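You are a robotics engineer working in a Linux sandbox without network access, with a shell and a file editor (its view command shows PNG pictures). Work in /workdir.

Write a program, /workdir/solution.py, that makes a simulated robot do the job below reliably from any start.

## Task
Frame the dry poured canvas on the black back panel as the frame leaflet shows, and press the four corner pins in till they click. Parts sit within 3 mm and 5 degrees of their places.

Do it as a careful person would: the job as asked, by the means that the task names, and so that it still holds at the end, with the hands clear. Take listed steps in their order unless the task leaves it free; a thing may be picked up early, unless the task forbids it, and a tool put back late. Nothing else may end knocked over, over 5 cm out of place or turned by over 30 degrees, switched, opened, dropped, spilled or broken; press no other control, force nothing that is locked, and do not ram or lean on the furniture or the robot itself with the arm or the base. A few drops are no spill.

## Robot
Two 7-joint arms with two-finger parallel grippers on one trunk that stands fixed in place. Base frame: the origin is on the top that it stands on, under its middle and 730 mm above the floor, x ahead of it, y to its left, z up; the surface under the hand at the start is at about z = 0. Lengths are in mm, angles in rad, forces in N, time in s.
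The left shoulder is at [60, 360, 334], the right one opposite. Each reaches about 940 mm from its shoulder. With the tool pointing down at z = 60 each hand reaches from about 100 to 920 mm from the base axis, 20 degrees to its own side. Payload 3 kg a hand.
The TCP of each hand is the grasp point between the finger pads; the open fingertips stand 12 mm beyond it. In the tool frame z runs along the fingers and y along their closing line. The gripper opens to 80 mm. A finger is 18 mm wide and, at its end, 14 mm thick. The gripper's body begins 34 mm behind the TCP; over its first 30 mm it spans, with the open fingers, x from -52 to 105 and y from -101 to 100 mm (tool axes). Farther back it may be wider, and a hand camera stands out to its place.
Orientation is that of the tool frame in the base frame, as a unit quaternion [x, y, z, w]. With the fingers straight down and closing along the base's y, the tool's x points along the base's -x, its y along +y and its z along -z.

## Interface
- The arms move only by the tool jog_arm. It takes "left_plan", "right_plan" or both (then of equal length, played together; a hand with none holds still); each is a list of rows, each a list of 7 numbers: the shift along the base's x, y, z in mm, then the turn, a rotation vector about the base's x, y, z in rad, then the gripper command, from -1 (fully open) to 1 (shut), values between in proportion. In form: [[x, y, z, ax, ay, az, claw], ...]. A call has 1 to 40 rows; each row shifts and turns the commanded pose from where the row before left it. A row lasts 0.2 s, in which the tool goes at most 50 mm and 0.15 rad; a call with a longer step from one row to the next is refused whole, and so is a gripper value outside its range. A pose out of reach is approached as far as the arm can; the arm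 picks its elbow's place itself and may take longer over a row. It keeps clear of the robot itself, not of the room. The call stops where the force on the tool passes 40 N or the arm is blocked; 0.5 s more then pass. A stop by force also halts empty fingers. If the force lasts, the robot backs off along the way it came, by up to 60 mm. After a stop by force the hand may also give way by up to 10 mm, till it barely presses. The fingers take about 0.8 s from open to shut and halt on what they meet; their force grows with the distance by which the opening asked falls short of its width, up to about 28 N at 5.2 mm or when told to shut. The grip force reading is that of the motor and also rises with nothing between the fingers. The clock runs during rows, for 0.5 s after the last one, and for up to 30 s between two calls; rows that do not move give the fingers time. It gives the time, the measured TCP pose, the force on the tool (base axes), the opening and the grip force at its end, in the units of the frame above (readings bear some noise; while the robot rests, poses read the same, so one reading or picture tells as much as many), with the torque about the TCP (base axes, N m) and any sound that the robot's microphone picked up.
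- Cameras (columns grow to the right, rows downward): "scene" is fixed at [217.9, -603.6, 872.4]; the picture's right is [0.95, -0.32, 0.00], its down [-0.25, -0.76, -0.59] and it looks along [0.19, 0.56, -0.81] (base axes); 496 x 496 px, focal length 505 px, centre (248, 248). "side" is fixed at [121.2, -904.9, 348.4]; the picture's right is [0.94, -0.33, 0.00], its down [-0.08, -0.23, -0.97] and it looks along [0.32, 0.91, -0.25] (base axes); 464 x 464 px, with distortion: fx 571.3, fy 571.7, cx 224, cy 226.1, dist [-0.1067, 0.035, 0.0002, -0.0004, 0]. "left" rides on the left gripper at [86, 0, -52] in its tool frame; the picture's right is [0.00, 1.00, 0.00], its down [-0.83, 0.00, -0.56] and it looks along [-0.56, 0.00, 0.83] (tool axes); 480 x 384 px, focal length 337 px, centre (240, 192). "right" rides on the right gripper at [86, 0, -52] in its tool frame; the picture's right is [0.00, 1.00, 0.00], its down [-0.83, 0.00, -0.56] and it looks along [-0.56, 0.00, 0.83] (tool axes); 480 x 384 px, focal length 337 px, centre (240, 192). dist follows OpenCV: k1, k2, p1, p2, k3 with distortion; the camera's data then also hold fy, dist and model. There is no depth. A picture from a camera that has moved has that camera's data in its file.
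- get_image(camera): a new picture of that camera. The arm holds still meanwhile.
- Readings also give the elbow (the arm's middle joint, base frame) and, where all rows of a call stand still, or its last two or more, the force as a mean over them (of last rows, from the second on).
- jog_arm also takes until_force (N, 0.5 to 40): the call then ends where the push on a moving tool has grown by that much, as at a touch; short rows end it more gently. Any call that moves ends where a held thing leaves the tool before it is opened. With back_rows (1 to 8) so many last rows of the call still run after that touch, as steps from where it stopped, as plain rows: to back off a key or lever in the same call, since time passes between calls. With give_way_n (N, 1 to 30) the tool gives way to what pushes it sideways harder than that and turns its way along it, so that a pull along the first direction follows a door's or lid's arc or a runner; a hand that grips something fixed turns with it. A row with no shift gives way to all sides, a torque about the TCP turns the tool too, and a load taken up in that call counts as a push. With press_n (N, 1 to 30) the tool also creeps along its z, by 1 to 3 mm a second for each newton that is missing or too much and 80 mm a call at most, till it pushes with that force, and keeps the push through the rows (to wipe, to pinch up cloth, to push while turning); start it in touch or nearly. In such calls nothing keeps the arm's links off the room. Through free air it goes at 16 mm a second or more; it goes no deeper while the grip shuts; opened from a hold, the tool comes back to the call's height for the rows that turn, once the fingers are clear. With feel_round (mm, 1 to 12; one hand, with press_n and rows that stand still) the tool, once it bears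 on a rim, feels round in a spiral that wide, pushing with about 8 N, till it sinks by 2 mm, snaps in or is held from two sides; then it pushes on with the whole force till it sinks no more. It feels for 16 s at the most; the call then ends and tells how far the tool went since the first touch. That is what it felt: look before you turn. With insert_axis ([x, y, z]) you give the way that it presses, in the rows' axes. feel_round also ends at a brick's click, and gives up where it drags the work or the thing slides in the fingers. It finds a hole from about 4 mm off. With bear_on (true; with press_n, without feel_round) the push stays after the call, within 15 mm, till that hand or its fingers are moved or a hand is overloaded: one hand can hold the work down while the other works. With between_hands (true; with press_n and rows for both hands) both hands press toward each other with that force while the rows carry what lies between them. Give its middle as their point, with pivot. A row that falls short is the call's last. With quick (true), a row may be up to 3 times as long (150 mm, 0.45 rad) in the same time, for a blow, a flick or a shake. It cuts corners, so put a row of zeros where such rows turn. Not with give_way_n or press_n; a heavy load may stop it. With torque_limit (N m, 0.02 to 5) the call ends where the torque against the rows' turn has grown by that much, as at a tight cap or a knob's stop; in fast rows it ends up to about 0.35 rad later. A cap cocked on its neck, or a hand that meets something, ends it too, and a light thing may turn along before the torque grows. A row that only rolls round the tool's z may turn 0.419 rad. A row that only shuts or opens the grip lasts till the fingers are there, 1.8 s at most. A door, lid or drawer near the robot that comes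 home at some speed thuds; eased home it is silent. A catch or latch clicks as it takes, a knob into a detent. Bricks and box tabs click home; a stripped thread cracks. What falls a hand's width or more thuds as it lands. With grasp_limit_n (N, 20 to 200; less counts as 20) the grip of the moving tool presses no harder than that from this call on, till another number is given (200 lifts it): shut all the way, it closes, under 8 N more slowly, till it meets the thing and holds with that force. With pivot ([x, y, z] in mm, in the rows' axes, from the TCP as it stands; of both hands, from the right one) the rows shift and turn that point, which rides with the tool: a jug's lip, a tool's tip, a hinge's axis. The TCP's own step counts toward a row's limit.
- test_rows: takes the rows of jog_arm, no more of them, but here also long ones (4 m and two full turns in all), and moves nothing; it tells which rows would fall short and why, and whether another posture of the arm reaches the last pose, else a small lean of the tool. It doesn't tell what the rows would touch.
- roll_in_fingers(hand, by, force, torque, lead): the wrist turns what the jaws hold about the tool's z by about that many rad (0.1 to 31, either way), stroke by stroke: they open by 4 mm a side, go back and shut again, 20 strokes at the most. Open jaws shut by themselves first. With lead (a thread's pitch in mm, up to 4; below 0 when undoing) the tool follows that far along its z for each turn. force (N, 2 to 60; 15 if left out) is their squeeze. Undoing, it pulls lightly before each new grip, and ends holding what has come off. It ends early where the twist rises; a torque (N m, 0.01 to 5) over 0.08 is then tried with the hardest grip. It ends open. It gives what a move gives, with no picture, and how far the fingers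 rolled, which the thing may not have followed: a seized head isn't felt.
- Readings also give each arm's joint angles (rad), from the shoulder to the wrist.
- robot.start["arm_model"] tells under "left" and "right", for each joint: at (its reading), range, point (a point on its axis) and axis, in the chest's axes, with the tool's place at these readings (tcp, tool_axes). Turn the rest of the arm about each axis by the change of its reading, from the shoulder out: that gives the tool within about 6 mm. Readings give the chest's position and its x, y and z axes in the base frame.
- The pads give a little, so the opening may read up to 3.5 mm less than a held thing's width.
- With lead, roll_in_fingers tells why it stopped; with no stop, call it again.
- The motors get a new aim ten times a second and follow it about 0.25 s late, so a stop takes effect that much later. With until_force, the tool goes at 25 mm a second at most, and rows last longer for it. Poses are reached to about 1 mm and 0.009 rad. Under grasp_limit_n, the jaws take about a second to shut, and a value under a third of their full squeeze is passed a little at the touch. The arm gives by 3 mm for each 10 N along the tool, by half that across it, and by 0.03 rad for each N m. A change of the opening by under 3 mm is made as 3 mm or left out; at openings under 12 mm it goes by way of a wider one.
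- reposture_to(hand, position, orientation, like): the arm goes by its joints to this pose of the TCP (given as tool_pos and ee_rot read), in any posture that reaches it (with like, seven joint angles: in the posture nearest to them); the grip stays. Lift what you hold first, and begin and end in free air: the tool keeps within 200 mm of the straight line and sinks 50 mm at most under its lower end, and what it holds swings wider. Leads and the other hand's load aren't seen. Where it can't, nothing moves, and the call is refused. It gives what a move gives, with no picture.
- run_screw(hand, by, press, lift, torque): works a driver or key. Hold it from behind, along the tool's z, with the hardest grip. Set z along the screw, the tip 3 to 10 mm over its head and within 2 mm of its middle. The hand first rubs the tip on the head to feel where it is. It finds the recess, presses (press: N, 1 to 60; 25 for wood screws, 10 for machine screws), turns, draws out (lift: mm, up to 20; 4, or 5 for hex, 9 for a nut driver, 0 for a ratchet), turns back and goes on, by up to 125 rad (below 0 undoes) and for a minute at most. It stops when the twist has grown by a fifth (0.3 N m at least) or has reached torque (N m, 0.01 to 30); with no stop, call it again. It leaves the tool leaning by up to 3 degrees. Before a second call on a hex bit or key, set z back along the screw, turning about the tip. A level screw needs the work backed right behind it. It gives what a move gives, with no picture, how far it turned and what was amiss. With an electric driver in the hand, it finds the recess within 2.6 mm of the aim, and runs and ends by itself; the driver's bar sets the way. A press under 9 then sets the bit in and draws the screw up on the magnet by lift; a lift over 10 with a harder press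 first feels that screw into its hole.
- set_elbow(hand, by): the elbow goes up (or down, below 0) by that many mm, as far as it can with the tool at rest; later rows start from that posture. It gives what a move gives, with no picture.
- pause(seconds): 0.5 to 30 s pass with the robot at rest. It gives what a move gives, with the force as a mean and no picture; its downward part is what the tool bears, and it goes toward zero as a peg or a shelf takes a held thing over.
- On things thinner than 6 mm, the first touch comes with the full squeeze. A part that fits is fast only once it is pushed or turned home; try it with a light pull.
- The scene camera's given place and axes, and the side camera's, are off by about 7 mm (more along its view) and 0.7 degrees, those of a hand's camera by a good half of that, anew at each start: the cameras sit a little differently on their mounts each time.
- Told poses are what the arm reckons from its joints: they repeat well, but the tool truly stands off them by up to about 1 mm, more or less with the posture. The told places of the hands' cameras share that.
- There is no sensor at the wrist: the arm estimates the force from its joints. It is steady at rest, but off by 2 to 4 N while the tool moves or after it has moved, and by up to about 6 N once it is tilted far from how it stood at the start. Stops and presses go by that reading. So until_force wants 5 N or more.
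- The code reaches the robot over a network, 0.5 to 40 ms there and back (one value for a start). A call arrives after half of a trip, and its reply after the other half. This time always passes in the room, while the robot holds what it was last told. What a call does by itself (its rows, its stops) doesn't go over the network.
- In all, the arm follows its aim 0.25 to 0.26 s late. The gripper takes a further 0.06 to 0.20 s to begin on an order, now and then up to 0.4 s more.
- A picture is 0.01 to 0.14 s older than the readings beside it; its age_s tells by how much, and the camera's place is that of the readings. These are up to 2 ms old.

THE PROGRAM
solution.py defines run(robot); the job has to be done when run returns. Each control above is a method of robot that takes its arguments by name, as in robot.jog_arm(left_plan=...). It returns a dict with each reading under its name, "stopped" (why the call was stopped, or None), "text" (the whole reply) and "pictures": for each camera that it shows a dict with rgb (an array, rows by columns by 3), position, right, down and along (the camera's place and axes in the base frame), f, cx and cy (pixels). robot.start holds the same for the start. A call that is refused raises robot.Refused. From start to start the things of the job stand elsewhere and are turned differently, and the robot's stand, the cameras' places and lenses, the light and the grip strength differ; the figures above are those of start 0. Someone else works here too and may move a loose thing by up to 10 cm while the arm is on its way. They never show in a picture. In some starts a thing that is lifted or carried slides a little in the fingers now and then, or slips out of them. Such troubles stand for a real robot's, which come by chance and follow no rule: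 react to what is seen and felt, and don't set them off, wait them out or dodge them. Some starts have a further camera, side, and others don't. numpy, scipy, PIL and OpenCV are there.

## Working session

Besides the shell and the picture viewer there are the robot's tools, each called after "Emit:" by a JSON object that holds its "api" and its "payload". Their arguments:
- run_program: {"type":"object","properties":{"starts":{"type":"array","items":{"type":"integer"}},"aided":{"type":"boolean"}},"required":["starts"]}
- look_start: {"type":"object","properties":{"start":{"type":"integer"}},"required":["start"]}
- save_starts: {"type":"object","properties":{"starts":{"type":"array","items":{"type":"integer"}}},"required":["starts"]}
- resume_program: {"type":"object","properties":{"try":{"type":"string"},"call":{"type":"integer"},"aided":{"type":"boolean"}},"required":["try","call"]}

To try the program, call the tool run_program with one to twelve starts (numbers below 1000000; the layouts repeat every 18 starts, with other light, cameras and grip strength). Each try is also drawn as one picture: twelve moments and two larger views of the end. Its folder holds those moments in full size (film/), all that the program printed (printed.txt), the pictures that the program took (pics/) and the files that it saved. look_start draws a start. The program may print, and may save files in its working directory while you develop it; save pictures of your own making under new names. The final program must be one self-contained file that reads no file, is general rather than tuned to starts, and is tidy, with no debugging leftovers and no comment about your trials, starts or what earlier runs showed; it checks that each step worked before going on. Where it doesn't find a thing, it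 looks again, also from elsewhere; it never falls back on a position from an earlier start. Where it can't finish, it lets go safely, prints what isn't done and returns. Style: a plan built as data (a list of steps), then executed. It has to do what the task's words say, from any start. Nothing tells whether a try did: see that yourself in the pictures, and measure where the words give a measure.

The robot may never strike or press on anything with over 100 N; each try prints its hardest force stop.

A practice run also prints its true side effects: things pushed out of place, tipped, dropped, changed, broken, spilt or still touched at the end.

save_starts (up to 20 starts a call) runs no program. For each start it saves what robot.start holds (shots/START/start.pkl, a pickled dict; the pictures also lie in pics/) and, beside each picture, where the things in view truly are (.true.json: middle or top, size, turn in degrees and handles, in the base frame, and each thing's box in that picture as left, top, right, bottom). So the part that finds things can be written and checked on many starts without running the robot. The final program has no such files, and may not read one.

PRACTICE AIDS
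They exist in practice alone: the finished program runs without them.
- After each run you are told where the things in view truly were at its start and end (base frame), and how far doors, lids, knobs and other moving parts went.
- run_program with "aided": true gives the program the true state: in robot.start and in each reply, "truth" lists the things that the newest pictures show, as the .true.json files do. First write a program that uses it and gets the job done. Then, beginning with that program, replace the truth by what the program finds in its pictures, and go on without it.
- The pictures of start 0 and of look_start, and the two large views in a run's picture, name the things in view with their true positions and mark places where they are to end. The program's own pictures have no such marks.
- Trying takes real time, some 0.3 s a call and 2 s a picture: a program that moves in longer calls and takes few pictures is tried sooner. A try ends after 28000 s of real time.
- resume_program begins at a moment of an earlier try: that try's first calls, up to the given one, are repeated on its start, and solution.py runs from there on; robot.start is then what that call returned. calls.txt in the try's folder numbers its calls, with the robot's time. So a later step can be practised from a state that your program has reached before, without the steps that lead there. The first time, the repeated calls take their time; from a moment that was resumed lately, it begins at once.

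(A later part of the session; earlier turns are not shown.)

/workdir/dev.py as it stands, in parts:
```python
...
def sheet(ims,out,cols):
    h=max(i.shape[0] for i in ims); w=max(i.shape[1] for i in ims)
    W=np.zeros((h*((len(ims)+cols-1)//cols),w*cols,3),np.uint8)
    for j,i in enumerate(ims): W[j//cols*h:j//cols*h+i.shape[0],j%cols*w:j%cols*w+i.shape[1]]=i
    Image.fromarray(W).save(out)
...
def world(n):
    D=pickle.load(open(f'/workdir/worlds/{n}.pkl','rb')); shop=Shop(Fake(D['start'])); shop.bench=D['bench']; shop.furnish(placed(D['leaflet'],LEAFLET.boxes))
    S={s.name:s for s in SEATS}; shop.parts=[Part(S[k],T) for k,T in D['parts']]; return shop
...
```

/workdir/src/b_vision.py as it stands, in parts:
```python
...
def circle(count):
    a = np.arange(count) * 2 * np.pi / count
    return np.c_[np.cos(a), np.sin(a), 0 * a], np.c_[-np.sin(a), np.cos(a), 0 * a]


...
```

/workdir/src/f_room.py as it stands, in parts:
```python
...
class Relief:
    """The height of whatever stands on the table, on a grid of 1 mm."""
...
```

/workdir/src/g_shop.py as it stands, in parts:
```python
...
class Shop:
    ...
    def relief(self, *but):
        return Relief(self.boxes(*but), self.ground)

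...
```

```bash
cd /workdir && cat src/i_skills.py; cat dev.py lg.sh ev.sh
```

```text
# ---------------------------------------------------------------------------------------------
# Looking closely.
# ---------------------------------------------------------------------------------------------

MOST_LOOKS = 16


def two_views(shop, arm, points, distance, boxes):
    """Two pictures of these points from different sides, each where the boxes hide few of them."""
    shop.make_way(arm)
    middle, relief = points.mean(0), shop.room_for(arm)
    poses = np.array([looking_at(middle, distance * k, yaw, pitch)
                      for k in (1, 1.3, 1.8) for yaw in range(0, 360, 20) for pitch in (-15, 5, 20, 34, 55)])
    eyes = clouds_at(poses, CAMERA_PLACE[None])[:, 0]
    sights = eyes - middle
    costs = summed(2 * np.log(np.linalg.norm(sights, axis=1) / distance),
                   lambda k: tightness(relief, clouds_at(poses[k], OPEN_HAND_SKIN), (10, 20), (25, 40)))
    costs = summed(hand_costs([arm], poses, relief, costs)[0],
                   lambda k: [4 * hidden(eye, points, boxes).mean() for eye in eyes[k]])
    arm.gap, views = FULL_OPENING, []
    while len(views) < 2 and np.isfinite(costs.min()):
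        turns = [np.linalg.norm(step_between(arm.aim, T)[3:]) for T in poses]
        k = np.argmin(costs + 0.3 * np.array(turns))
        costs[k] = np.inf
        if shop.within_reach(arm, poses[k]):
            views.append(shop.look(arm, poses[k]))
            costs += 5 * ramp(unit(sights) @ unit(sights[k]), 0.8, 0.95)
    return views


def close_views(shop, arm, shape, T, boxes):
    return two_views(shop, arm, apply(T, shape.core[::2]), 150 + 0.45 * max(shape.size), boxes)


def search(shop, shape):
    """Looks for the missing parts of a shape, each time where one is likeliest to lie unseen."""
    relief, boxes = shop.relief(), shop.scenery + shop.boxes()
    spots = apply(shop.bench, lattice((*np.ptp(SEARCHED, axis=1) / 2, 0), 15)[::1] + (*SEARCHED.mean(1), 0))
    spots[:, 2] = relief.under(spots) + 6
    spots = spots[spots[:, 2] < 80]
    odds = 0.02 + 0.1 * inside(spots, placed(shop.bench, BOARD.boxes), 40)
    for part in [part for part in shop.lost if part.shape is shape][-2:]:
        odds += np.exp(-(np.linalg.norm(spots - part.place, axis=1) / 130) ** 2)
    near = np.linalg.norm(spots[::7, None] - spots, axis=2) < 90
    for _ in range(MOST_LOOKS):
        patch = near[np.argmax(near @ odds)]
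        points = spots[patch][np.argsort(-odds[patch])[:60]]
        views = two_views(shop, shop.nearer_arm(points[0]), points, 270, boxes)
        if views:
            shop.sight_parts(views, (0, 12, 45))
        if not shop.missing([shape]):
            return
        odds[patch] *= 0.5
        for view in views:
            odds[view.shows(spots, boxes) & (np.linalg.norm(view.project(spots) - view.centre, axis=1) < 170)] *= 0.35


def floor_of(shop, part):
    """The relief of what a loose part may rest on, or None for one that sits on pegs or in a hole."""
    if part.shape is PIN and part.T[2, 2] > 0.9 or misfit(shop, part) < 22:
        return None
    return shop.relief(*(other for other in shop.parts if other.place[2] >= part.place[2]))


def apart(shape, A, B):
    """How far any point of a shape is at pose A from where it is at pose B."""
    points = np.array([TIP, -TIP]) if shape is PIN else shape.skin
    return np.linalg.norm(apply(A, points) - apply(B, points), axis=1).max()


def nearest_seat(shop, part):
    return min(alike(part.shape, shop.bench @ np.array(SEATS[part.shape])), key=lambda S: apart(part.shape, S, part.T))


def misfit(shop, part):
    return apart(part.shape, nearest_seat(shop, part), part.T)


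def lose(shop, part, why):
    shop.forget(part)
    raise Trouble(f"a {part.shape.name} {why}")


def inspect(shop, arm, part):
    """Measures where a part is, from close by."""
    boxes = shop.scenery + shop.boxes(part)
    views = close_views(shop, arm, part.shape, part.T, boxes)
    score, seen = settled([(part.shape, part.T)], views, boxes, floor_of(shop, part))
    if score < 0.45:
        lose(shop, part, "is not where it was")
    part.T = seen.T


def last_look(shop, arm, part):
    """Measures once more, from just above it, where on the level a part is."""
    steep = abs(part.T[2, :3]) > 0.7
    score, T = fit(part.shape, part.T, [arm.look()], np.r_[3 * ~steep, 3 * steep], shop.scenery + shop.boxes(part), (12, 8, 5, 3, 2, 2))
    if score < 0.3 or math.dist(T[:3, 3], part.place) > 4:
        lose(shop, part, "has been moved")
    part.T = T


def look_at_load(shop, arm):
    """Measures how a part sits in the fingers. Gives the picture."""
    view, part = arm.look(), arm.load
    closing = abs(arm.hold[1, :3]) > 0.7
    spread = np.r_[np.where(closing, 0.7, 2), np.where(closing, 4, 1.5)]
    anchors = [TIP, HEAD] if part.shape is PIN else [apply(inverse(arm.hold), 6 * UP)]
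    score, T = fit(part.shape, arm.T @ arm.hold, [view], spread, shop.boxes(), (16, 12, 8, 5, 3, 2, 2), anchors=anchors)
    if score > 0.3:
        arm.hold = inverse(arm.T) @ T
    part.T = arm.T @ arm.hold
    return view


# ---------------------------------------------------------------------------------------------
# Taking parts and setting them down.
# ---------------------------------------------------------------------------------------------

def hover_over(shop, T, height):
    """The tool pose above T whose fingers are that far above all that is near them."""
    (room,) = shop.relief().headroom(finger_clouds(T[None], 0, 20), 2)
    return shift(z=max(height - room[0], height)) @ T


def take(shop, pick):
    arm, part, relief = pick.arm, pick.part, shop.relief(pick.part)
    gaps = [gap for gap in (8, 6, 4.5, 3.5)
            if relief.headroom(finger_clouds((part.T @ pick.grip)[None], pick.width, gap), 3)[0] > 0.7]
    arm.gap = pick.width + 2 * max(gaps, default=LEAST_GAP)
    shop.go(arm, hover_over(shop, part.T @ pick.grip, 20))
    last_look(shop, arm, part)
    goal = part.T @ pick.grip
    arm.move(hover_over(shop, goal, 4), speed=8)
    if arm.touch(goal, 8, 3) and arm.T[2, 3] > goal[2, 3] + 1.2:
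        raise Trouble(f"the fingers met something beside a {part.shape.name}")
    miss = apply(inverse(arm.T), goal[:3, 3]) * (1, 0, 1)
    arm.set_gap(0)
    (width,) = widths_across(part.shape, pick.square[None])
    if not width - 4 < arm.opening < pick.width + 2:
        raise Trouble(f"the fingers missed a {part.shape.name}")
    arm.load, arm.hold = part, shift(*miss) @ inverse(pick.square)
    arm.move(shift(z=12) @ arm.aim, speed=4)
    arm.move(shift(z=25) @ arm.aim, speed=8)
    look_at_load(shop, arm)


def let_go(shop, arm):
    part = arm.load
    part.T = arm.T @ arm.hold
    arm.load = None
    arm.set_gap(arm.opening + 1 + 2 * RELEASE_GAP)
    arm.move(hover_over(shop, arm.aim, 20), speed=8)
    return part


def best_landing(shop, arm, targets, most_drop):
    """The best of the target poses for what a hand holds, and how far above it to let go; or None."""
    part, grip = arm.load, inverse(arm.hold)
    costs, drops = landings([arm], part.shape, grip[None], np.array(targets), shop.relief(), most_drop)
    for k in np.argsort(costs[0, 0])[:8]:
        if np.isfinite(costs[0, 0, k]) and shop.within_reach(arm, shift(z=drops[0, k]) @ targets[k] @ grip):
            return targets[k], drops[0, k]
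    return None


def resting_places(shop, arm):
    """Poses on level ground, well clear of the frame, for what a hand holds; the most open first."""
    shape, relief = arm.load.shape, shop.relief()
    stances = alike(PIN, [LYING]) if shape is PIN else np.array([turn("x", roll) for roll in (0, 90, -90)])
    stance = stances[np.argmin((stances @ inverse(arm.hold))[:, 2, 2])]
    stance = shift(z=-apply(stance, shape.skin)[:, 2].min()) @ stance
    spots = [(x, y) for x in range(-210, 121, 30) for y in range(-350, 351, 25) if max(abs(x), abs(y)) > 170]
    targets = np.array([shop.bench @ shift(x, y) @ turn("z", yaw) @ stance for x, y in spots for yaw in range(0, 360, 45)])
    clouds = clouds_at(targets, shape.skin[::3])
    low, near, far = relief.under(clouds, -6).min(1), relief.under(clouds, 12).max(1), relief.under(clouds, 40).max(1)
    targets[:, 2, 3] += low
    level = (near - low < 1) & (low < BOARD_TOP + 1)
    costs = np.where(level, ramp(far - low, 0, 30) + ramp(abs(targets[:, 1, 3] - shop.bench[1, 3]), 200, 600), np.inf)
    costs = summed(costs, lambda k: landings([arm], shape, inverse(arm.hold)[None], targets[k], relief, 3)[0][0, 0])
    return targets[np.argsort(costs)[:np.isfinite(costs).sum()]]


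def lay_down(shop, arm):
    """Lays what a hand holds where it is best to be taken again."""
    shape, options = arm.load.shape, []
    relief = Relief([b for S in shop.seats_before(shape) for b in S], shop.relief())
    for T in resting_places(shop, arm)[:60:3]:
        picks = best_picks(shop.arms, Part(shape, T), shop.free_seats(shape), relief)
        if shop.within_reach(arm, T @ inverse(arm.hold)):
            options.append((picks[0].cost if picks else 99, T))
            if options[-1][0] < 1.2 + 0.25 * len(options) + 0.8 * (shape is not PIN):
                break
    if not options:
        raise Trouble(f"there is no room to lay down a {shape.name}")
    target = min(options, key=lambda option: option[0])[1]
    shop.go(arm, shift(z=20) @ target @ inverse(arm.hold))
    look_at_load(shop, arm)
    goal = target @ inverse(arm.hold)
    arm.move(shift(z=6) @ goal, speed=6)
    arm.touch(shift(z=-1) @ goal, 6)
    let_go(shop, arm).T = target


def hand_over(shop, giver):
    """Passes a bar that is held by its top and bottom to the other hand, which takes its sides.
    Tells whether there was room for that."""
    taker, part, own = shop.other(giver), giver.load, inverse(giver.hold)
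    taken = placed(own, HAND_BOXES + finger_boxes(0, 60))
    hand = np.concatenate([HAND_SKIN, skin(finger_boxes(0, 50), 6)])
    grips = [G for G, detour in zip(GRIPS[part.shape].square, GRIPS[part.shape].detours)
             if detour < BY_THE_OTHER_HAND and not any(inside(apply(G @ shift(z=z), hand), taken, 5).any() for z in (0, -20, -40))]
    ahead = 90 * giver.side * np.sign(own[0, 3])
    places = np.array([shift(x, 0, 300) @ turn("z", ahead + yaw) @ turn("x", math.copysign(roll, -own[1, 2]))
                       for x in (350, 420) for yaw in (-25, 0, 25) for roll in (35, 45, 55)])
    if not grips:
        return False
    costs = hand_costs([taker], (places[:, None] @ grips).reshape(-1, 4, 4), shop.relief()).reshape(len(places), -1)
    costs += hand_costs([giver], places @ own, shop.relief()).T + [abs(G[0, 3]) / 60 + G[2, 3] / 10 for G in grips]
    if not np.isfinite(costs.min()):
        return False
    place, grip = (options[k] for options, k in zip((places, grips), np.unravel_index(costs.argmin(), costs.shape)))
    shop.go(giver, place @ own)
    look_at_load(shop, giver)
    goal, taker.gap = part.T @ grip, 45
    shop.travel(taker, shift(0, 110 * taker.side) @ goal @ shift(z=-40))
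    if not taker.move(goal @ shift(z=-40), goal, speed=5, until_force=10):
        taker.set_gap(0)
    if abs(taker.opening - part.shape.size[1]) < 3:
        taker.load, taker.hold, giver.load = part, inverse(grip), None
    empty = giver if taker.load else taker
    empty.set_gap(55)
    empty.move(empty.aim @ shift(z=-40), shift(0, 110 * empty.side) @ empty.aim @ shift(z=-40), speed=10)
    shop.park(empty)
    if empty is taker:
        raise Trouble(f"a {part.shape.name} did not pass from hand to hand")
    look_at_load(shop, taker)
    return True


# ---------------------------------------------------------------------------------------------
# Putting parts in their seats.
# ---------------------------------------------------------------------------------------------

def watch(shop, arm, ground, blinds=()):
    """Measures, with the other hand's camera, how a part sits in the fingers and where the ground
    is that it goes on. Gives the shift from where the ground was thought to be."""
    shape, held = arm.load.shape, arm.T @ arm.hold
    boxes = [*placed(shop.bench, STOPS + [HOLDER]), *shop.boxes(ground), *arm.boxes]
    views = close_views(shop, shop.other(arm), shape, held, shop.scenery + boxes)
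    if len(views) < 2:
        return np.eye(4)
    pivot = arm.T @ shift(z=6)
    guesses = [(shape, pivot @ turn("y", 350 * k / max(shape.size)) @ inverse(pivot) @ held) for k in range(-3, 4)]
    score, held, _ = best_fit(guesses, views, (4, 4, 0, 6, 6, 0) if shape is PIN else FREE, boxes + ground.boxes)
    boxes += [*placed(held, shape.boxes), *blinds]
    ground_score, seen = fit(ground.shape, ground.T, views, (2, 2, 2, 0.2, 0.2, 0.3), boxes)
    if min(score, ground_score) < 0.3:
        return np.eye(4)
    arm.hold = inverse(arm.T) @ held
    return seen @ inverse(ground.T)


def lower_pin(arm, target, drop):
    """Tells whether the pin went into its hole."""
    goal = target @ inverse(arm.hold)
    if arm.touch(shift(z=FIRST_MEETS[PIN] - 9) @ goal, 6, 1.5):
        return False
    arm.touch(shift(z=drop + 1) @ goal, 14, 2)
    return True


def lower_bar(arm, target, drop):
    """Tells whether the bar went onto its pegs. An upper rail only just fits between the lower
    ones, so one end of it goes in first and is pushed against its neighbour."""
    grip, shape = inverse(arm.hold), arm.load.shape
    if shape is UPPER_RAIL:
        level = pose(turn("z", heading(target[:3, 0]))[:3, :3], target[:3, 3])
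        dipped = shift(80) @ turn("y", 2.6) @ shift(-80)

        def at(x, z, slope=np.eye(4)):
            return level @ shift(x, 0, z) @ slope @ inverse(level) @ target @ grip

        if arm.move(at(-2.5, 22, dipped), at(-2.5, 14, dipped), speed=2, until_force=8):
            return False
        arm.move(at(1.2, 14, dipped), at(1.2, 14), at(0, 13), speed=1.5)
    arm.touch(shift(z=drop - 2 * (shape is SPACER)) @ target @ grip, 9, 1.5)
    return (arm.T - target @ grip)[2, 3] < drop + 2


def seat(shop, arm, target):
    """Lowers what a hand holds to a target, and lets go once it is felt to have gone in."""
    shape = arm.load.shape
    ground, blinds, hover = Part(PANEL, shop.bench), [], shift(z=FIRST_MEETS[shape] + 6)
    if shape is PIN:
        ground = min((part for part in shop.parts if part.shape is UPPER_RAIL), key=lambda part: math.dist(part.place, target[:3, 3]))
        end = math.copysign(90, apply(inverse(ground.T), target[:3, 3])[0])
        target = pose(target[:3, :3], apply(ground.T, (end, 0, 1.5)))
        blinds = [box((-100, 100), (-11, 11), (-18, 18), ground.T @ shift(-0.6 * end))]
    shop.go(arm, shift(z=15) @ hover @ target @ inverse(arm.hold))
    look_at_load(shop, arm)
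    for _ in range(3):
        arm.move(hover @ target @ inverse(arm.hold), speed=4)
        landing = best_landing(shop, arm, [watch(shop, arm, ground, blinds) @ target], MOST_DROP[shape])
        if landing is None:
            break
        arm.move(hover @ landing[0] @ inverse(arm.hold), speed=2)
        if (lower_pin if shape is PIN else lower_bar)(arm, *landing):
            part = let_go(shop, arm)
            part.T = shift(z=9 * (shape is PIN)) @ nearest_seat(shop, part)
            return
        arm.move(shift(z=10) @ arm.aim, speed=3)
    raise Trouble(f"a {shape.name} does not go into its seat")


def press_pin(shop, pin):
    """Presses a pin home with shut fingertips, and feels how high its head then stands."""
    hole = nearest_seat(shop, pin)
    poses = np.array([tool_pose(apply(hole, FINGERTIP * UP - TIP), yaw) for yaw in range(0, 360, 30)])
    costs = hand_costs(shop.arms, poses, shop.relief(pin)) + [[arm is not shop.arm_at_work()] for arm in shop.arms]
    a, k = np.unravel_index(costs.argmin(), costs.shape)
    arm, home = shop.arms[a], poses[k]
    arm.gap = 0
    shop.go(arm, shift(z=45) @ home)
    shop.readings["heard"] = ""
    for force, speed in ((6, 3), (18, 1.5), (26, 1.5), (34, 1.5)):
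        arm.touch(shift(z=-0.4 * force - 4) @ home, force, speed)
        proud = arm.T[2, 3] - home[2, 3]
        if proud < -4 or proud < 1.5 and force > 6 and "snap" in shop.readings["heard"]:
            break
    arm.move(shift(z=45) @ home, speed=10)
    if proud < -4:
        lose(shop, pin, "is not in its hole")
    pin.T, pin.seated = shift(z=max(proud, 0)) @ hole, proud < 1.5


def lay_canvas(shop, canvas):
    """Squeezes the canvas between the open fingers of both hands and carries it onto the spacers."""
    T = shift(*canvas.place) @ turn("z", (heading(canvas.T[:3, 0]) + 45) % 90 - 45)
    sides = {arm: tool_pose((0, 90 * arm.side, 5.5), -90 * arm.side) for arm in shop.arms}
    for arm in shop.arms:
        arm.gap = FULL_OPENING
    shop.park(shop.right)
    shop.travel(shop.left, shift(z=45) @ T @ sides[shop.left])
    shop.travel(shop.right, shift(z=45) @ T @ sides[shop.right])
    last_look(shop, shop.right, canvas)
    T = shift(*canvas.place) @ turn("z", (heading(canvas.T[:3, 0]) + 45) % 90 - 45)
    if drive({arm: [T @ side] for arm, side in sides.items()}, 5, until_force=8):
        raise Trouble("the fingers met something beside the canvas")
    drive({arm: [arm.aim] * 10 for arm in shop.arms}, 5, between_hands=True, press_n=15)
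    for arm in shop.arms:
        arm.aim = arm.T
    span = math.dist(*(arm.T[:3, 3] for arm in shop.arms))
    if not 162 < span < 173:
        raise Trouble("the hands missed the canvas")
    across = T[:3, 1]
    T = shift(*across * (across @ (sum(arm.T[:3, 3] for arm in shop.arms) / 2 - T[:3, 3]))) @ T
    holds = {arm: inverse(T) @ arm.aim for arm in shop.arms}
    (home,) = shop.free_seats(CANVAS)

    def carry(*poses, speed, **options):
        return drive({arm: [P @ hold for P in poses] for arm, hold in holds.items()}, speed, **options)

    lift = 88 - T[2, 3]
    carry(shift(z=10) @ T, speed=3)
    carry(shift(z=lift) @ T, shift(z=88 - home[2, 3]) @ home, shift(z=14) @ home, speed=10)
    views = [arm.look() for arm in shop.arms]
    score, seen = fit(CANVAS, shift(z=14) @ home, views, (4, 4, 2, 2, 2, 2))
    if score > 0.35:
        holds = {arm: inverse(shift(*seen[:2, 3], home[2, 3] + 14) @ turn("z", heading(seen[:3, 0]))) @ arm.aim for arm in shop.arms}
    carry(shift(z=11) @ home, speed=2)
    carry(shift(z=-3) @ home, speed=1.5, until_force=8)
    drive({arm: [shift(0, 8 * arm.side) @ arm.aim, shift(0, 8 * arm.side, 60) @ arm.aim] for arm in shop.arms}, 8)
    canvas.T = home
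    for arm in shop.arms:
        shop.park(arm)
import pickle, glob, sys, os, time
for f in sorted(glob.glob('/workdir/src/[a-y]_*.py')):
    exec(compile(open(f).read(), f, 'exec'))
from PIL import Image
np.set_printoptions(precision=1,suppress=True,linewidth=200)
def overlay(view, items, scale=2, crop=None, boxes=()):
    im=cv2.resize(view.rgb.astype(np.uint8),None,fx=scale,fy=scale,interpolation=cv2.INTER_CUBIC)
    allp=[]
    for shape,T in items:
        at,px,n,_=view.drawn(shape,T,boxes); allp.append(px)
        for p in px: cv2.circle(im,tuple(np.round(((p+0.5)*scale-0.5)*16).astype(int)),12,(0,255,255),-1,cv2.LINE_AA,4)
    if crop is not None:
        c=np.concatenate(allp); c=(c.min(0)+c.max(0))/2*scale if len(c) else view.centre*scale
        im=cv2.getRectSubPix(im,crop,tuple(map(float,c)))
    return im[::-1,::-1]
def sheet(ims,out,cols):
    h=max(i.shape[0] for i in ims); w=max(i.shape[1] for i in ims)
    W=np.zeros((h*((len(ims)+cols-1)//cols),w*cols,3),np.uint8)
    for j,i in enumerate(ims): W[j//cols*h:j//cols*h+i.shape[0],j%cols*w:j%cols*w+i.shape[1]]=i
    Image.fromarray(W).save(out)
def load(run):
    D=pickle.load(open(run+'/out.pkl','rb')); V=[]; L={'left':Lens(),'right':Lens()}
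    for v in D['views']:
        h=v['hand']; s=v['state']; T=pose(Rotation.from_quat(s[h+'_ee_rot']).as_matrix(),s[h+'_tool_pos'])
        w=View(v['pic'],L[h],finger_blinds(T,s[h+'_gripper_width'])); w.tool=T; w.tag=v['tag']; w.truth=v['truth']; w.state=s; w.hand=h; V.append(w)
    return V
def truths(V):
    return list({(t['name'],*t['centre']):t for v in V for t in v.truth}.values())
NAMES={'spacer':'canvas spacer','lower rail':'lower frame rail','upper rail':'upper frame rail','pin':'corner pin','canvas':'dry poured canvas'}
class Fake:
    def __init__(s,start): s.start=start
def world(n):
    D=pickle.load(open(f'/workdir/worlds/{n}.pkl','rb')); shop=Shop(Fake(D['start'])); shop.bench=D['bench']; shop.furnish(placed(D['leaflet'],LEAFLET.boxes))
    S={s.name:s for s in SEATS}; shop.parts=[Part(S[k],T) for k,T in D['parts']]; return shop
def loaded(run):
    """views with calibrated lenses, and the states"""
    run=run if os.path.isdir(str(run)) else sorted(glob.glob(f'/workdir/runs/*start{run}'))[-1]
    V=load(run); S=pickle.load(open(run+'/states.pkl','rb')); s=S[min(S)]
    for v,d in zip(V,pickle.load(open(run+'/out.pkl','rb'))['views']): v.n=d['n']; v.lens.error,v.lens.board_tints=s['lens'][v.hand=='left']
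    return {v.n:v for v in V},S
def deg(T): return untwist(T)*[1,1,1,57.3,57.3,57.3]
def state(run,n):
    run=run if os.path.isdir(str(run)) else sorted(glob.glob(f'/workdir/runs/*start{run}'))[-1]
    S=pickle.load(open(run+'/states.pkl','rb')); s=S[max(k for k in S if k<=n)]
    D=pickle.load(open('/workdir/worlds/0.pkl','rb')); shop=Shop(Fake(dict(D['start'],arm_model=s['model'])))
    N={x.name:x for x in SEATS}; shop.bench=s['bench']; shop.scenery=s['scenery']; shop.ground=Relief(shop.scenery+placed(shop.bench,LAUNDRY+WALLS))
    for k,T,seated in s['parts']: shop.parts.append(Part(N[k],T)); shop.parts[-1].seated=seated
    return shop
def desc(p):
    G=p.square; skew=math.degrees(np.linalg.norm(step_between(G,p.grip)[3:]))
    if p.part.shape is PIN: d='l%d%s'%(round(math.degrees(math.asin(-G[2,2]))),'' if G[2,0]<1e-6 else 'f')+('E' if abs(G[2,1])>.5 else 's' if apply(G,(0,0,8))[2]<12 else '')
    else: d='o%d/p%d'%(apply(G,(0,0,12))[0],round(math.degrees(math.asin(G[0,2]))))
    return '%s%.1f(%s k%d d%.1f)'%(p.arm.name[0].upper(),p.cost,d,round(skew),p.detour)
#!/bin/bash
# lg.sh run from to  : compact log
d=$1; [ "$d" = - ] && d=$(ls -d runs/*/ | tail -1); [ -d "$d" ] || d=$(ls -d runs/*start$1*/ | tail -1)
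awk -v a=${2:-0} -v b=${3:-99999} '{n=substr($1,2)+0; if(n>=a&&n<=b)print}' $d/log.txt | grep -v '] picture' | sed -E 's/ q\([^)]*\) e\([^)]*\)//g; s/  +/ /g; s/; the commanded pose is now the measured one//' | cut -c1-${W:-230}
#!/bin/bash
# ev.sh run from to : events only
W=${W:-160} ./lg.sh "$@" | grep -E "${G:-#|stopped|sound|REFUSED|fall}" | grep -v STATE | sed -E 's/the force on the tool changed.*//; s/ \((left|right) hand\)://; s/ true-est / te/'
```

View /workdir/start0/pics/000_scene.png

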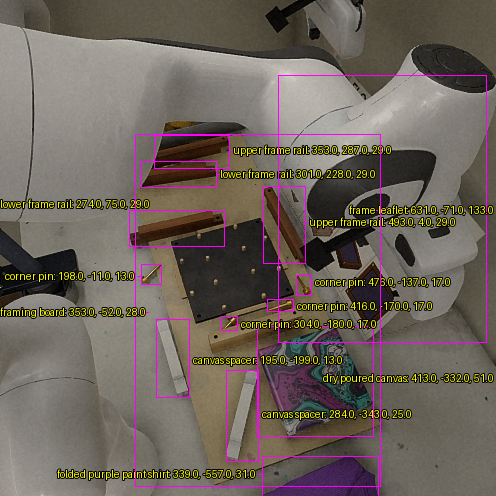

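```bash
cd /workdir && ls runs | tail -8; ./ev.sh runs/030_start187 | head -80; cat /tmp/p1.py; cat /tmp/p2.py
```

```text
024_start214
025_start214
026_start214
027_start214
028_start214
029_start187
029_start189
030_start187
[14] # inspect lower rail 0.93 [ 0.2 -0.1 -0.1 -0.3 -0.2 0.1] te[ 0.3 0.4 -0.1] tilt 0 at [ 61.3 132.5 29.1] misfit 254.6
[15] # PICK lower rail [ 61.3 132.5 29.1] L1.2(o-27/p-10 k0 d0.4)
[19] # last_look lower rail 0.85 [ 0.9 0.8 -0. -0. 0. -0. ] te[-0.6 -0.4 -0.1] tilt 0
[25] # look_at_load lower rail 0.82 [ 0. 0.1 -0. -0.1 0. -0. ] te[-0.7 -0.3 0.3] tilt 0
[30] # look_at_load lower rail 0.65 [-0.8 0.7 -0.9 -0.6 2.3 0.2] te[ 0.5 -1.2 -2.7] tilt 11
[38] test seat/watch/close_views/two_views/within_reach/reaches right hand would fall short: row 1, 2, 3 (row 1: the arm would meet the other arm; short by 34.0
[43] # watch lower rail 0.68 [-1.3 -0.9 -3.7 0.4 1.7 -0.2] te[-0.2 0.6 0.9] tilt 12 est tilt 11.3
[43] # watch back panel 0.83 [ 0.1 -1.3 -0.2 -0. -0.2 -0.1] 
[50] # LOWERED True drop 1.0 [ 0.2 0.4 2. -0.1 -0.4 0. ]
[62] # inspect lower rail 0.85 [-0.3 0. 0.1 0.1 0. 0.2] te[ 0.3 0.2 -0.1] tilt 0 at [90. -0.3 38.1] misfit 0.6
[77] # inspect lower rail 0.91 [0.5 0.6 0.4 0.8 0.1 0.1] te[0.2 0.1 0.3] tilt 0 at [ 0.7 281. 28.7] misfit 391.0
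[82] # PICK lower rail [ 0.7 281. 28.7] L1.9(o38/p-20 k0 d0.5)
[87] # last_look lower rail 0.91 [-0.3 0.1 0. -0. 0. -0.2] te[ 0.5 -0.1 0.3] tilt 0
[93] # look_at_load lower rail 0.88 [-0.2 0.1 0.3 -0. 0.2 0. ] te[ 1. -0.1 -0.3] tilt 0
[99] # look_at_load lower rail 0.78 [ 0.1 -0.3 -0.3 0.3 -0.1 0.1] te[ 0.6 -1. 1. ] tilt 11
[111] # watch lower rail 0.89 [ 1.3 -1.2 -1.2 -0.4 -0. -0.1] te[0.8 0.6 1.7] tilt 11 est tilt 11.0
[111] # watch back panel 0.78 [ 0.3 -0.7 -0. 0.1 -0. 0. ] 
[117] # LOWERED True drop 2.3 [-0.2 0.9 2.5 0. 0.3 -0.2]
[125] test inspect/close_views/two_views/within_reach/reaches left hand would fall short: row 3 (row 3: joint 2, 7 at its end (1 is at the shoulder); short by 2
[129] # inspect lower rail 0.85 [-0.4 -0.2 -0.4 -1.4 -0. -0.4] te[ 0.5 -0.1 0.4] tilt 0 at [-90.2 0.4 37.6] misfit 1.5
[139] # inspect upper rail 0.91 [-0.1 -0.5 0.3 -0.5 0.1 0. ] te[ 0.4 -0.1 0.2] tilt 0 at [ 39.4 226.1 28.8] misfit 153.0
[140] # PICK upper rail [ 39.4 226.1 28.8] L1.3(o-38/p10 k0 d0.4)
[144] # last_look upper rail 0.83 [ 0.3 -0. -0. 0. -0. -0.1] te[ 0.6 -0.2 0.2] tilt 0
[150] # look_at_load upper rail 0.88 [ 0.6 0.4 1.2 0.5 -1.1 0.1] te[ 1.9 0.2 -0.5] tilt 0
[155] # look_at_load upper rail 0.84 [-0.3 -0.1 -0.8 0.3 1.1 -0. ] te[ 0.7 -0. 0.4] tilt 11
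[167] # watch upper rail 0.66 [-0.4 0.3 -0.7 -0.1 0.2 0. ] te[0.5 0.2 0.8] tilt 11 est tilt 10.8
[167] # watch back panel 0.68 [-0.9 -1.3 -0.5 0. -0. 0.2] 
[176] # LOWERED True drop 4.3 [-0.5 -0.7 5.7 -0.3 -0.2 0.3]
[188] # inspect upper rail 0.39 [-1.1 -2.1 -0. 3.6 1.1 -1.4] te[ -1. -10. 5.] tilt 22 at [ 1.1 -87.9 38. ] misfit 6.2
[188] # SAYS Trying again: a upper rail is not where it was.
[203] # sighted upper rail 0.72 [ -0. -98.2 44. ] up 0.93 level 0
[217] # inspect upper rail 0.90 [-0.1 0.2 -1.7 1.1 0.9 -0.1] te[ 0.3 -0.6 0.6] tilt 22 at [ -0.2 -97.3 42.4] misfit 19.1
[218] test within_reach/reaches left hand would fall short: row 3, 4, 5 (row 3: joint 7 at its end (1 is at the shoulder); short by 3.0 mm and 0.052 rad; anothe
[218] # PICK upper rail [ -0.2 -97.3 42.4] L1.2(o24/p0 k0 d0.4)
[223] # last_look upper rail 0.83 [-0.2 0. -0. 0. 0. -0. ] te[ 0.4 -0.6 0.6] tilt 22
[229] # look_at_load upper rail 0.56 [-0.1 -0.3 0.2 0.2 0. 0.3] te[1.1 0. 0.4] tilt 21
[234] # look_at_load upper rail 0.78 [ 0.8 -0. -1. -0.6 0.1 0.1] te[ 0.8 -0.7 1.1] tilt 12
[246] # watch upper rail 0.76 [-0.1 1. 1. -0.4 0. -0.2] te[0.5 0.7 0.7] tilt 12 est tilt 11.6
[246] # watch back panel 0.66 [-0.1 -0.8 -0.2 0.1 0.1 -0. ] 
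[254] # LOWERED True drop 3.8 [-0.1 -0.8 4.4 -0.1 -0. 0.1]
[266] # inspect upper rail 0.95 [-0.2 0.2 -0.4 -0.9 0. 0.2] te[-0.1 -0.7 0.4] tilt 0 at [ 0.2 -90.2 37.6] misfit 1.1
[276] # inspect upper rail 0.93 [0. 0.2 0.2 0.1 0.1 0. ] te[0.7 0.1 0.3] tilt 0 at [ 0.4 338.9 28.7] misfit 249.4
[277] # PICK upper rail [ 0.4 338.9 28.7] L2.5(o56/p-10 k0 d0.6)
[281] # last_look upper rail 0.86 [-0.3 -0. -0. -0. 0. -0. ] te[0.9 0.2 0.3] tilt 0
[287] # look_at_load upper rail 0.82 [-0.5 0. 1.1 -0.8 0.6 0.2] te[ 1.3 0.3 -0.2] tilt 0
[292] # look_at_load upper rail 0.86 [ 0.4 -0.3 -1. -0.1 -0.5 -0.1] te[0.5 0.4 0.8] tilt 11
[304] # watch upper rail 0.71 [ 0.4 0.9 -1.1 1.6 -0.2 -0.2] te[ 0.5 -0.3 1.9] tilt 11 est tilt 9.5
[304] # watch back panel 0.43 [ 0.3 -0.1 -0.2 -0. -0. 0.1] 
[313] jog seat/lower_bar/touch {'until_force': 9} t=718 L6 p(360.1 146.2 68.1) F(0.9 1.3 1.5) w19.8 stopped in row 6 
[313] # LOWERED False drop 4.1 [-0.4 -1.1 7.3 -0.2 0.4 0.4]
[326] # watch upper rail 0.78 [0.1 1.3 3.7 0.1 4.1 0.1] te[-0.3 -1.3 2.5] tilt 12 est tilt 11.8
[326] # watch back panel 0.68 [ 0.3 -0.2 -0.9 0. -0. 0. ] 
[335] jog seat/lower_bar/touch {'until_force': 9} t=747 L6 p(359.1 143.6 69.6) F(1.8 -1.8 2.1) w19.8 stopped in row 6 
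[335] # LOWERED False drop 4.3 [ 0. -1.9 8.3 -0.1 0.1 -0.2]
[348] # watch upper rail 0.67 [-0.7 -1.9 0.3 -6.4 -0.3 0. ] te[ 0.6 -0. 1.4] tilt 12 est tilt 17.5
[348] # watch back panel 0.80 [-0.5 0.3 -1.1 0. -0.1 0.4] 
[348] # NO LANDING
[348] # SAYS Trying again: a upper rail does not go into its seat.
[359] # look_at_load upper rail 0.75 [-1. -0.9 2.2 3.7 1.1 0.3] te[ 1.7 1.1 -1.2] tilt 6
[361] jog recover/lay_down/touch {'until_force': 6} t=790 L4 p(390.8 223.1 52.1) F(0.7 -1.5 0.6) w19.8 stopped in row 4 the force on the tool chang
[373] # inspect upper rail 0.89 [ 0.7 1.5 -0.4 -0.3 0. -0.3] te[ 1. -0.5 0.4] tilt 0 at [ 30.7 176.5 28.6] misfit 92.8
[374] # PICK upper rail [ 30.7 176.5 28.6] L1.3(o-3/p-20 k0 d0.4)
[378] # last_look upper rail 0.86 [-0.3 0.3 -0. 0. 0. 0. ] te[ 1.3 -0.8 0.4] tilt 0
[384] # look_at_load upper rail 0.56 [ 0.2 0.3 -0.4 -0.1 -0.1 0.1] te[ 1.5 -0.2 1. ] tilt 0
[387] rep seat/swing t=826 L0 p(310.8 160.1 119.9) F(-0.2 -1.1 -0.5) w0.0 stopped the held thing left the tool
[387] # SAYS Trying again: the left arm stopped short (stopped the held thing left the tool).
[404] # sighted upper rail 0.61 [ 11.7 114.1 35.9] up 0.85 level 0
[418] # inspect upper rail 0.95 [ 1.7 -0.6 -5.2 0.9 -1.7 0.1] te[ 0.4 -0.4 0.8] tilt 34 at [ 13.2 116.4 31.2] misfit 41.3
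[418] # SAYS Trying again: there is no way to take a upper rail.
[428] # inspect upper rail 0.82 [-0.4 -0.2 0.4 -0.1 0. 0. ] te[0.8 0.1 0.6] tilt 34 at [ 12.8 116. 31.4] misfit 40.7
[428] # SAYS Trying again: there is no way to take a upper rail.
[438] # inspect upper rail 0.90 [ 0. -0.3 -0.2 -0.3 -0. -0. ] te[0.8 0.2 0.9] tilt 34 at [ 12.8 115.8 31.1] misfit 40.5
[438] # SAYS Trying again: there is no way to take a upper rail.
[438] # END cpu 172 real 633
import time; t0=time.time()
exec(open('/workdir/dev.py').read())
ORDER=[SPACER,CANVAS,LOWER_RAIL,UPPER_RAIL,PIN]
def desc(p,B):
    if not p: return 'NONE'
    p=p[0]; G=p.square; T=p.part.T@p.grip
    skew=math.degrees(np.linalg.norm(step_between(G,p.grip)[3:]))
    if p.part.shape is PIN: d='l%d%s'%(round(math.degrees(math.asin(-G[2,2]))),'' if G[2,0]<1e-6 else 'f')+('E' if abs(G[2,1])>.5 else 's' if apply(G,(0,0,8))[2]<12 else '')
    else: d='o%d/p%d'%(apply(G,(0,0,12))[0],round(math.degrees(math.asin(G[0,2]))))
    return '%s%.1f(%s%s%s)'%(p.arm.name[0].upper(),p.cost,d,'/k%d'%round(skew) if skew>1 else '','' if p.detour<4 else ';T' if p.detour<8 else ';H')
for n in map(int,sys.argv[1:]):
    shop=world(n); B=shop.bench; t0=time.time(); out=[]
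    final=Relief([b for s in ORDER[:4] for S in SEATS[s] for b in placed(B@S,s.boxes)],shop.ground)
    pins=[p for p in shop.parts if p.shape is PIN]; pl={p:[] for p in pins}
    for shape in ORDER:
        if shape in(PIN,):
            for p in pins: pl[p].append(desc(best_picks(shop.arms,p,[B@S for S in SEATS[PIN]],shop.relief(p)),B))
        if shape is PIN: break
        mine=[p for p in shop.parts if p.shape is shape]
        if shape is not CANVAS:
            for p in mine:
                k=best_picks(shop.arms,p,[B@S for S in SEATS[shape]],shop.relief(p))
                if not k or k[0].cost>2.5: out.append(shape.name[0]+str(apply(inverse(B),p.place)[:2].astype(int))+':'+desc(k,B))
        for p,S in zip(mine,SEATS[shape]): p.T=B@S
    print('L%d'%n,*out,'%.0fs'%(time.time()-t0),*['%d,%d:'%tuple(apply(inverse(B),p.place)[:2])+pl[p][0] for p in pins],flush=True)
exec(open('/workdir/dev.py').read())
for n in (15,):
    shop=world(n)
    for shape in (LOWER_RAIL,UPPER_RAIL):
        relief=Relief([b for S in shop.seats_before(shape) for b in S],shop.ground)
        g=GRIPS[shape]; rows=np.flatnonzero(g.detours==DIRECT)
        for S in shop.free_seats(shape):
            c,d=landings(shop.arms,shape,g.square[rows],ways_in(shape,[S]),relief,MOST_DROP[shape])
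            a,i,k=np.unravel_index(c.argmin(),c.shape); G=g.square[rows[i]]
            print(n,shape.name,S[:2,3],'feasible %.2f'%np.isfinite(c.min((0,2))).mean(),'best %.2f'%c.min(),'arm',a,'o%d/p%d'%(apply(G,(0,0,12))[0],round(math.degrees(math.asin(G[0,2])))),'way',k,'drop',d[i])
```

```bash
cd /workdir && for d in runs/029_start187 runs/029_start189 runs/030_start187 runs/027_start214; do echo $d; ls -l --time-style=full-iso $d | awk '{print $7,$9}' | cut -c1-8,19- | tr '\n' ' '; echo; tail -1 $d/log.txt; done; for d in runs/0[12]*; do echo -n "$d $(stat -c %y $d | cut -c12-19) "; grep -h END $d/log.txt 2>/dev/null | tr '\n' ' '; echo; done | tail -42; df -h /workdir | tail -1
```

```text
runs/029_start187
  00:00:00 calls.txt 12:01:10 film 00:00:00 film.png 12:00:49 log.txt 12:00:49 out.pkl 12:00:31 pics 12:00:49 printed.txt 11:52:15 solution.py 11:57:14 states.pkl 
[394] # END cpu 233 real 509
runs/029_start189
  00:00:00 calls.txt 13:53:45 film 00:00:00 film.png 13:51:54 log.txt 13:51:58 out.pkl 13:51:52 pics 13:51:54 printed.txt 11:52:16 solution.py 13:43:47 states.pkl 
[2895] # END cpu 4673 real 7174
runs/030_start187
  00:00:00 calls.txt 14:16:13 film 00:00:00 film.png 14:15:53 log.txt 14:15:53 out.pkl 14:15:52 pics 14:15:53 printed.txt 14:03:37 solution.py 14:15:44 states.pkl 
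[438] # END cpu 172 real 633
runs/027_start214
  00:00:00 calls.txt 11:49:06 film 00:00:00 film.png 11:48:46 log.txt 11:48:46 out.pkl 11:47:55 pics 11:48:46 printed.txt 11:43:09 solution.py 11:47:19 states.pkl 
[257] # END cpu 53 real 333
runs/010_start14 07:10:07 
runs/011_start14 07:14:07 
runs/012_start14 07:16:46 
runs/013_start14 07:19:36 
runs/014_start14 07:23:10 
runs/015_start198 07:40:46 
runs/016_start198 07:42:31 
runs/017_start186 09:02:45 
runs/017_start187 09:02:53 
runs/017_start191 09:02:49 
runs/017_start193 09:02:25 
runs/017_start195 09:02:23 
runs/017_start196 09:02:55 
runs/018_start182 09:19:18 
runs/019_start182 09:20:03 
runs/020_start205 09:39:46 
runs/021_start213 09:52:25 [334] # END cpu 179 real 368 
runs/022_start213 09:54:49 
runs/023_start213 09:56:06 
runs/024_start214 10:58:41 [1340] # END cpu 1724 real 3314 
runs/025_start214 11:11:57 [52] # END cpu 22 real 63 
runs/026_start214 11:37:21 [1001] # END cpu 435 real 1342 
runs/027_start214 11:49:06 [257] # END cpu 53 real 333 
runs/028_start214 11:51:27 
runs/029_start187 12:01:10 [394] # END cpu 233 real 509 
runs/029_start189 13:54:00 [2895] # END cpu 4673 real 7174 
/dev/vda        252G  3.1G   79G   4% /
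```

```bash
cd /workdir && (python3 /tmp/p1.py 0 1 2 3 4 5 6 7 8 > /tmp/o1.txt & python3 /tmp/p1.py 9 10 11 12 13 14 15 16 17 > /tmp/o2.txt; wait); cat /tmp/o1.txt /tmp/o2.txt
```

```text
L0 u[141  56]:R6.9(o60/p0/k20;T) 33s 61,-118:L7.3(l0E/k10;T) 122,-85:R5.5(l0E;T) -153,40:L4.4(l0;T) -50,-127:L7.6(l0E/k10;T)
L1 s[ 58 385]:L8.8(o-37/p0;H) 38s -158,14:R1.2(l39) 123,-137:R6.3(l0/k20;T) -171,-374:NONE 16,-182:L6.3(l0E;T)
L2 31s 143,-52:L5.9(l0f;T) 139,-23:R5.9(l-38fs;T) 151,-98:NONE -151,-341:NONE
L3 u[139  28]:L3.4(o24/p0/k10) 30s 20,-133:L8.4(l0E/k10;T) 47,-180:R6.1(l0E;T) 184,-118:L10.6(l0E;T) -140,-99:L5.3(l-38fs;T)
L4 s[-158 -243]:R7.6(o60/p-40/k10) 39s -119,-127:L5.6(l0E;T) 181,-31:NONE 0,135:R1.4(l39) 5,-122:NONE
L5 39s -120,-162:L6.3(l0E;T) -145,71:R4.7(l32/k10) -167,-300:NONE 124,34:R6.7(l0/k20;T)
L6 s[ -12 -371]:L3.7(o40/p15) s[-132 -305]:L3.5(o59/p-30) 38s -67,-178:L6.7(l0E;T) -124,-162:L4.7(l12;T) 44,136:R5.5(l0E;T) 109,-166:R5.2(l0E;T)
L7 31s 151,-105:L0.7(l39) -147,-38:R4.7(l24f;T) -122,-135:L6.0(l-8fs/k10;T) -155,-275:L7.2(l-35;T)
L8 s[-178 -264]:L8.8(o37/p0;H) 33s -198,-171:R5.1(l24;T) -119,-18:L5.3(l0E;T) -158,-74:R5.4(l0E;T) -148,128:R5.6(l0E;T)
L9 47s -132,99:R5.8(l-23fs;T) 21,-385:R0.3(l39) -137,-354:L2.4(l39) 119,-145:R5.1(l-23fs;T)
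L10 32s -12,-134:R8.6(l0E/k10;T) -120,-373:R8.7(l60/k20;T) 141,57:R6.2(l-38fs;T) 158,77:L6.4(l0E;T)
L11 s[-114 -279]:L3.6(o58/p-10) 33s 74,-157:NONE -162,-240:NONE 142,11:L6.7(l-38fs/k10;T) -72,-118:NONE
L12 s[ 172 -284]:R11.2(o-37/p0/k20;H) 35s 158,-60:L1.4(l39) -9,-131:NONE 43,-126:R8.1(l0E/k10;T) -76,-377:L6.6(l-38fs;T)
L13 s[-141 -297]:L2.8(o59/p-30) u[-35 377]:NONE 37s 94,-121:R7.8(l0E/k10;T) -87,129:R1.6(l52) -151,76:L5.3(l0/k10;T) 157,15:L7.2(l0E;T)
L14 43s -64,-126:NONE -22,-123:L7.9(l0E/k10;T) 150,34:L1.5(l32) 143,-12:L7.6(l-20/k20;T)
L15 s[-115 -280]:L5.2(o59/p-30) 35s -130,-119:L4.8(l12;T) -183,-268:NONE -80,-385:NONE 135,-35:L5.6(l0E;T)
L16 39s -123,73:L1.0(l39) 143,-177:R3.8(l32/k10) 155,-35:R1.3(l39) -65,-384:L3.4(l39/k10)
L17 s[ -61 -287]:NONE s[-115 -279]:NONE 36s -5,-137:L7.7(l0E/k10;T) -141,4:L4.5(l0f;T) -107,-133:L5.9(l0E;T) -127,-54:L2.7(l24)
```

```bash
cd /workdir && cat > /tmp/top.py <<'E'
exec(open('/workdir/dev.py').read())
def top(shop,lab):
    r=shop.relief(); h=r.heights
    g=(np.clip(h,0,130)/130)**0.6*200+30
    im=np.dstack([g]*3).astype(np.uint8)
    for p in shop.parts:
        m=Relief(p.boxes).heights>0
        im[m]={'pin':(255,220,0),'spacer':(255,255,255),'canvas':(200,60,200),'lower rail':(150,70,20),'upper rail':(200,110,40)}[p.shape.name]
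    im=np.ascontiguousarray(im[60:720,200:1250])   # x -40..620, y -550..500
    for a in shop.arms:
        c=a.chain.shoulder[:2]-Relief.CORNER-(60,200); cv2.circle(im,(int(c[1]),int(c[0])),105,(255,0,0),1)
    im=np.ascontiguousarray(im[::-1,::-1]); cv2.putText(im,lab,(10,40),0,1.3,(0,255,255),2)
    return cv2.resize(im,None,fx=0.62,fy=0.62,interpolation=cv2.INTER_AREA)
sheet([top(world(int(n)),'L'+n) for n in sys.argv[1:]],'/workdir/v/a.png',3)
E
rm -f v/a.png; python3 /tmp/top.py 1 2 4 5 11 12 13 15 17
```

```text
(no output)
```

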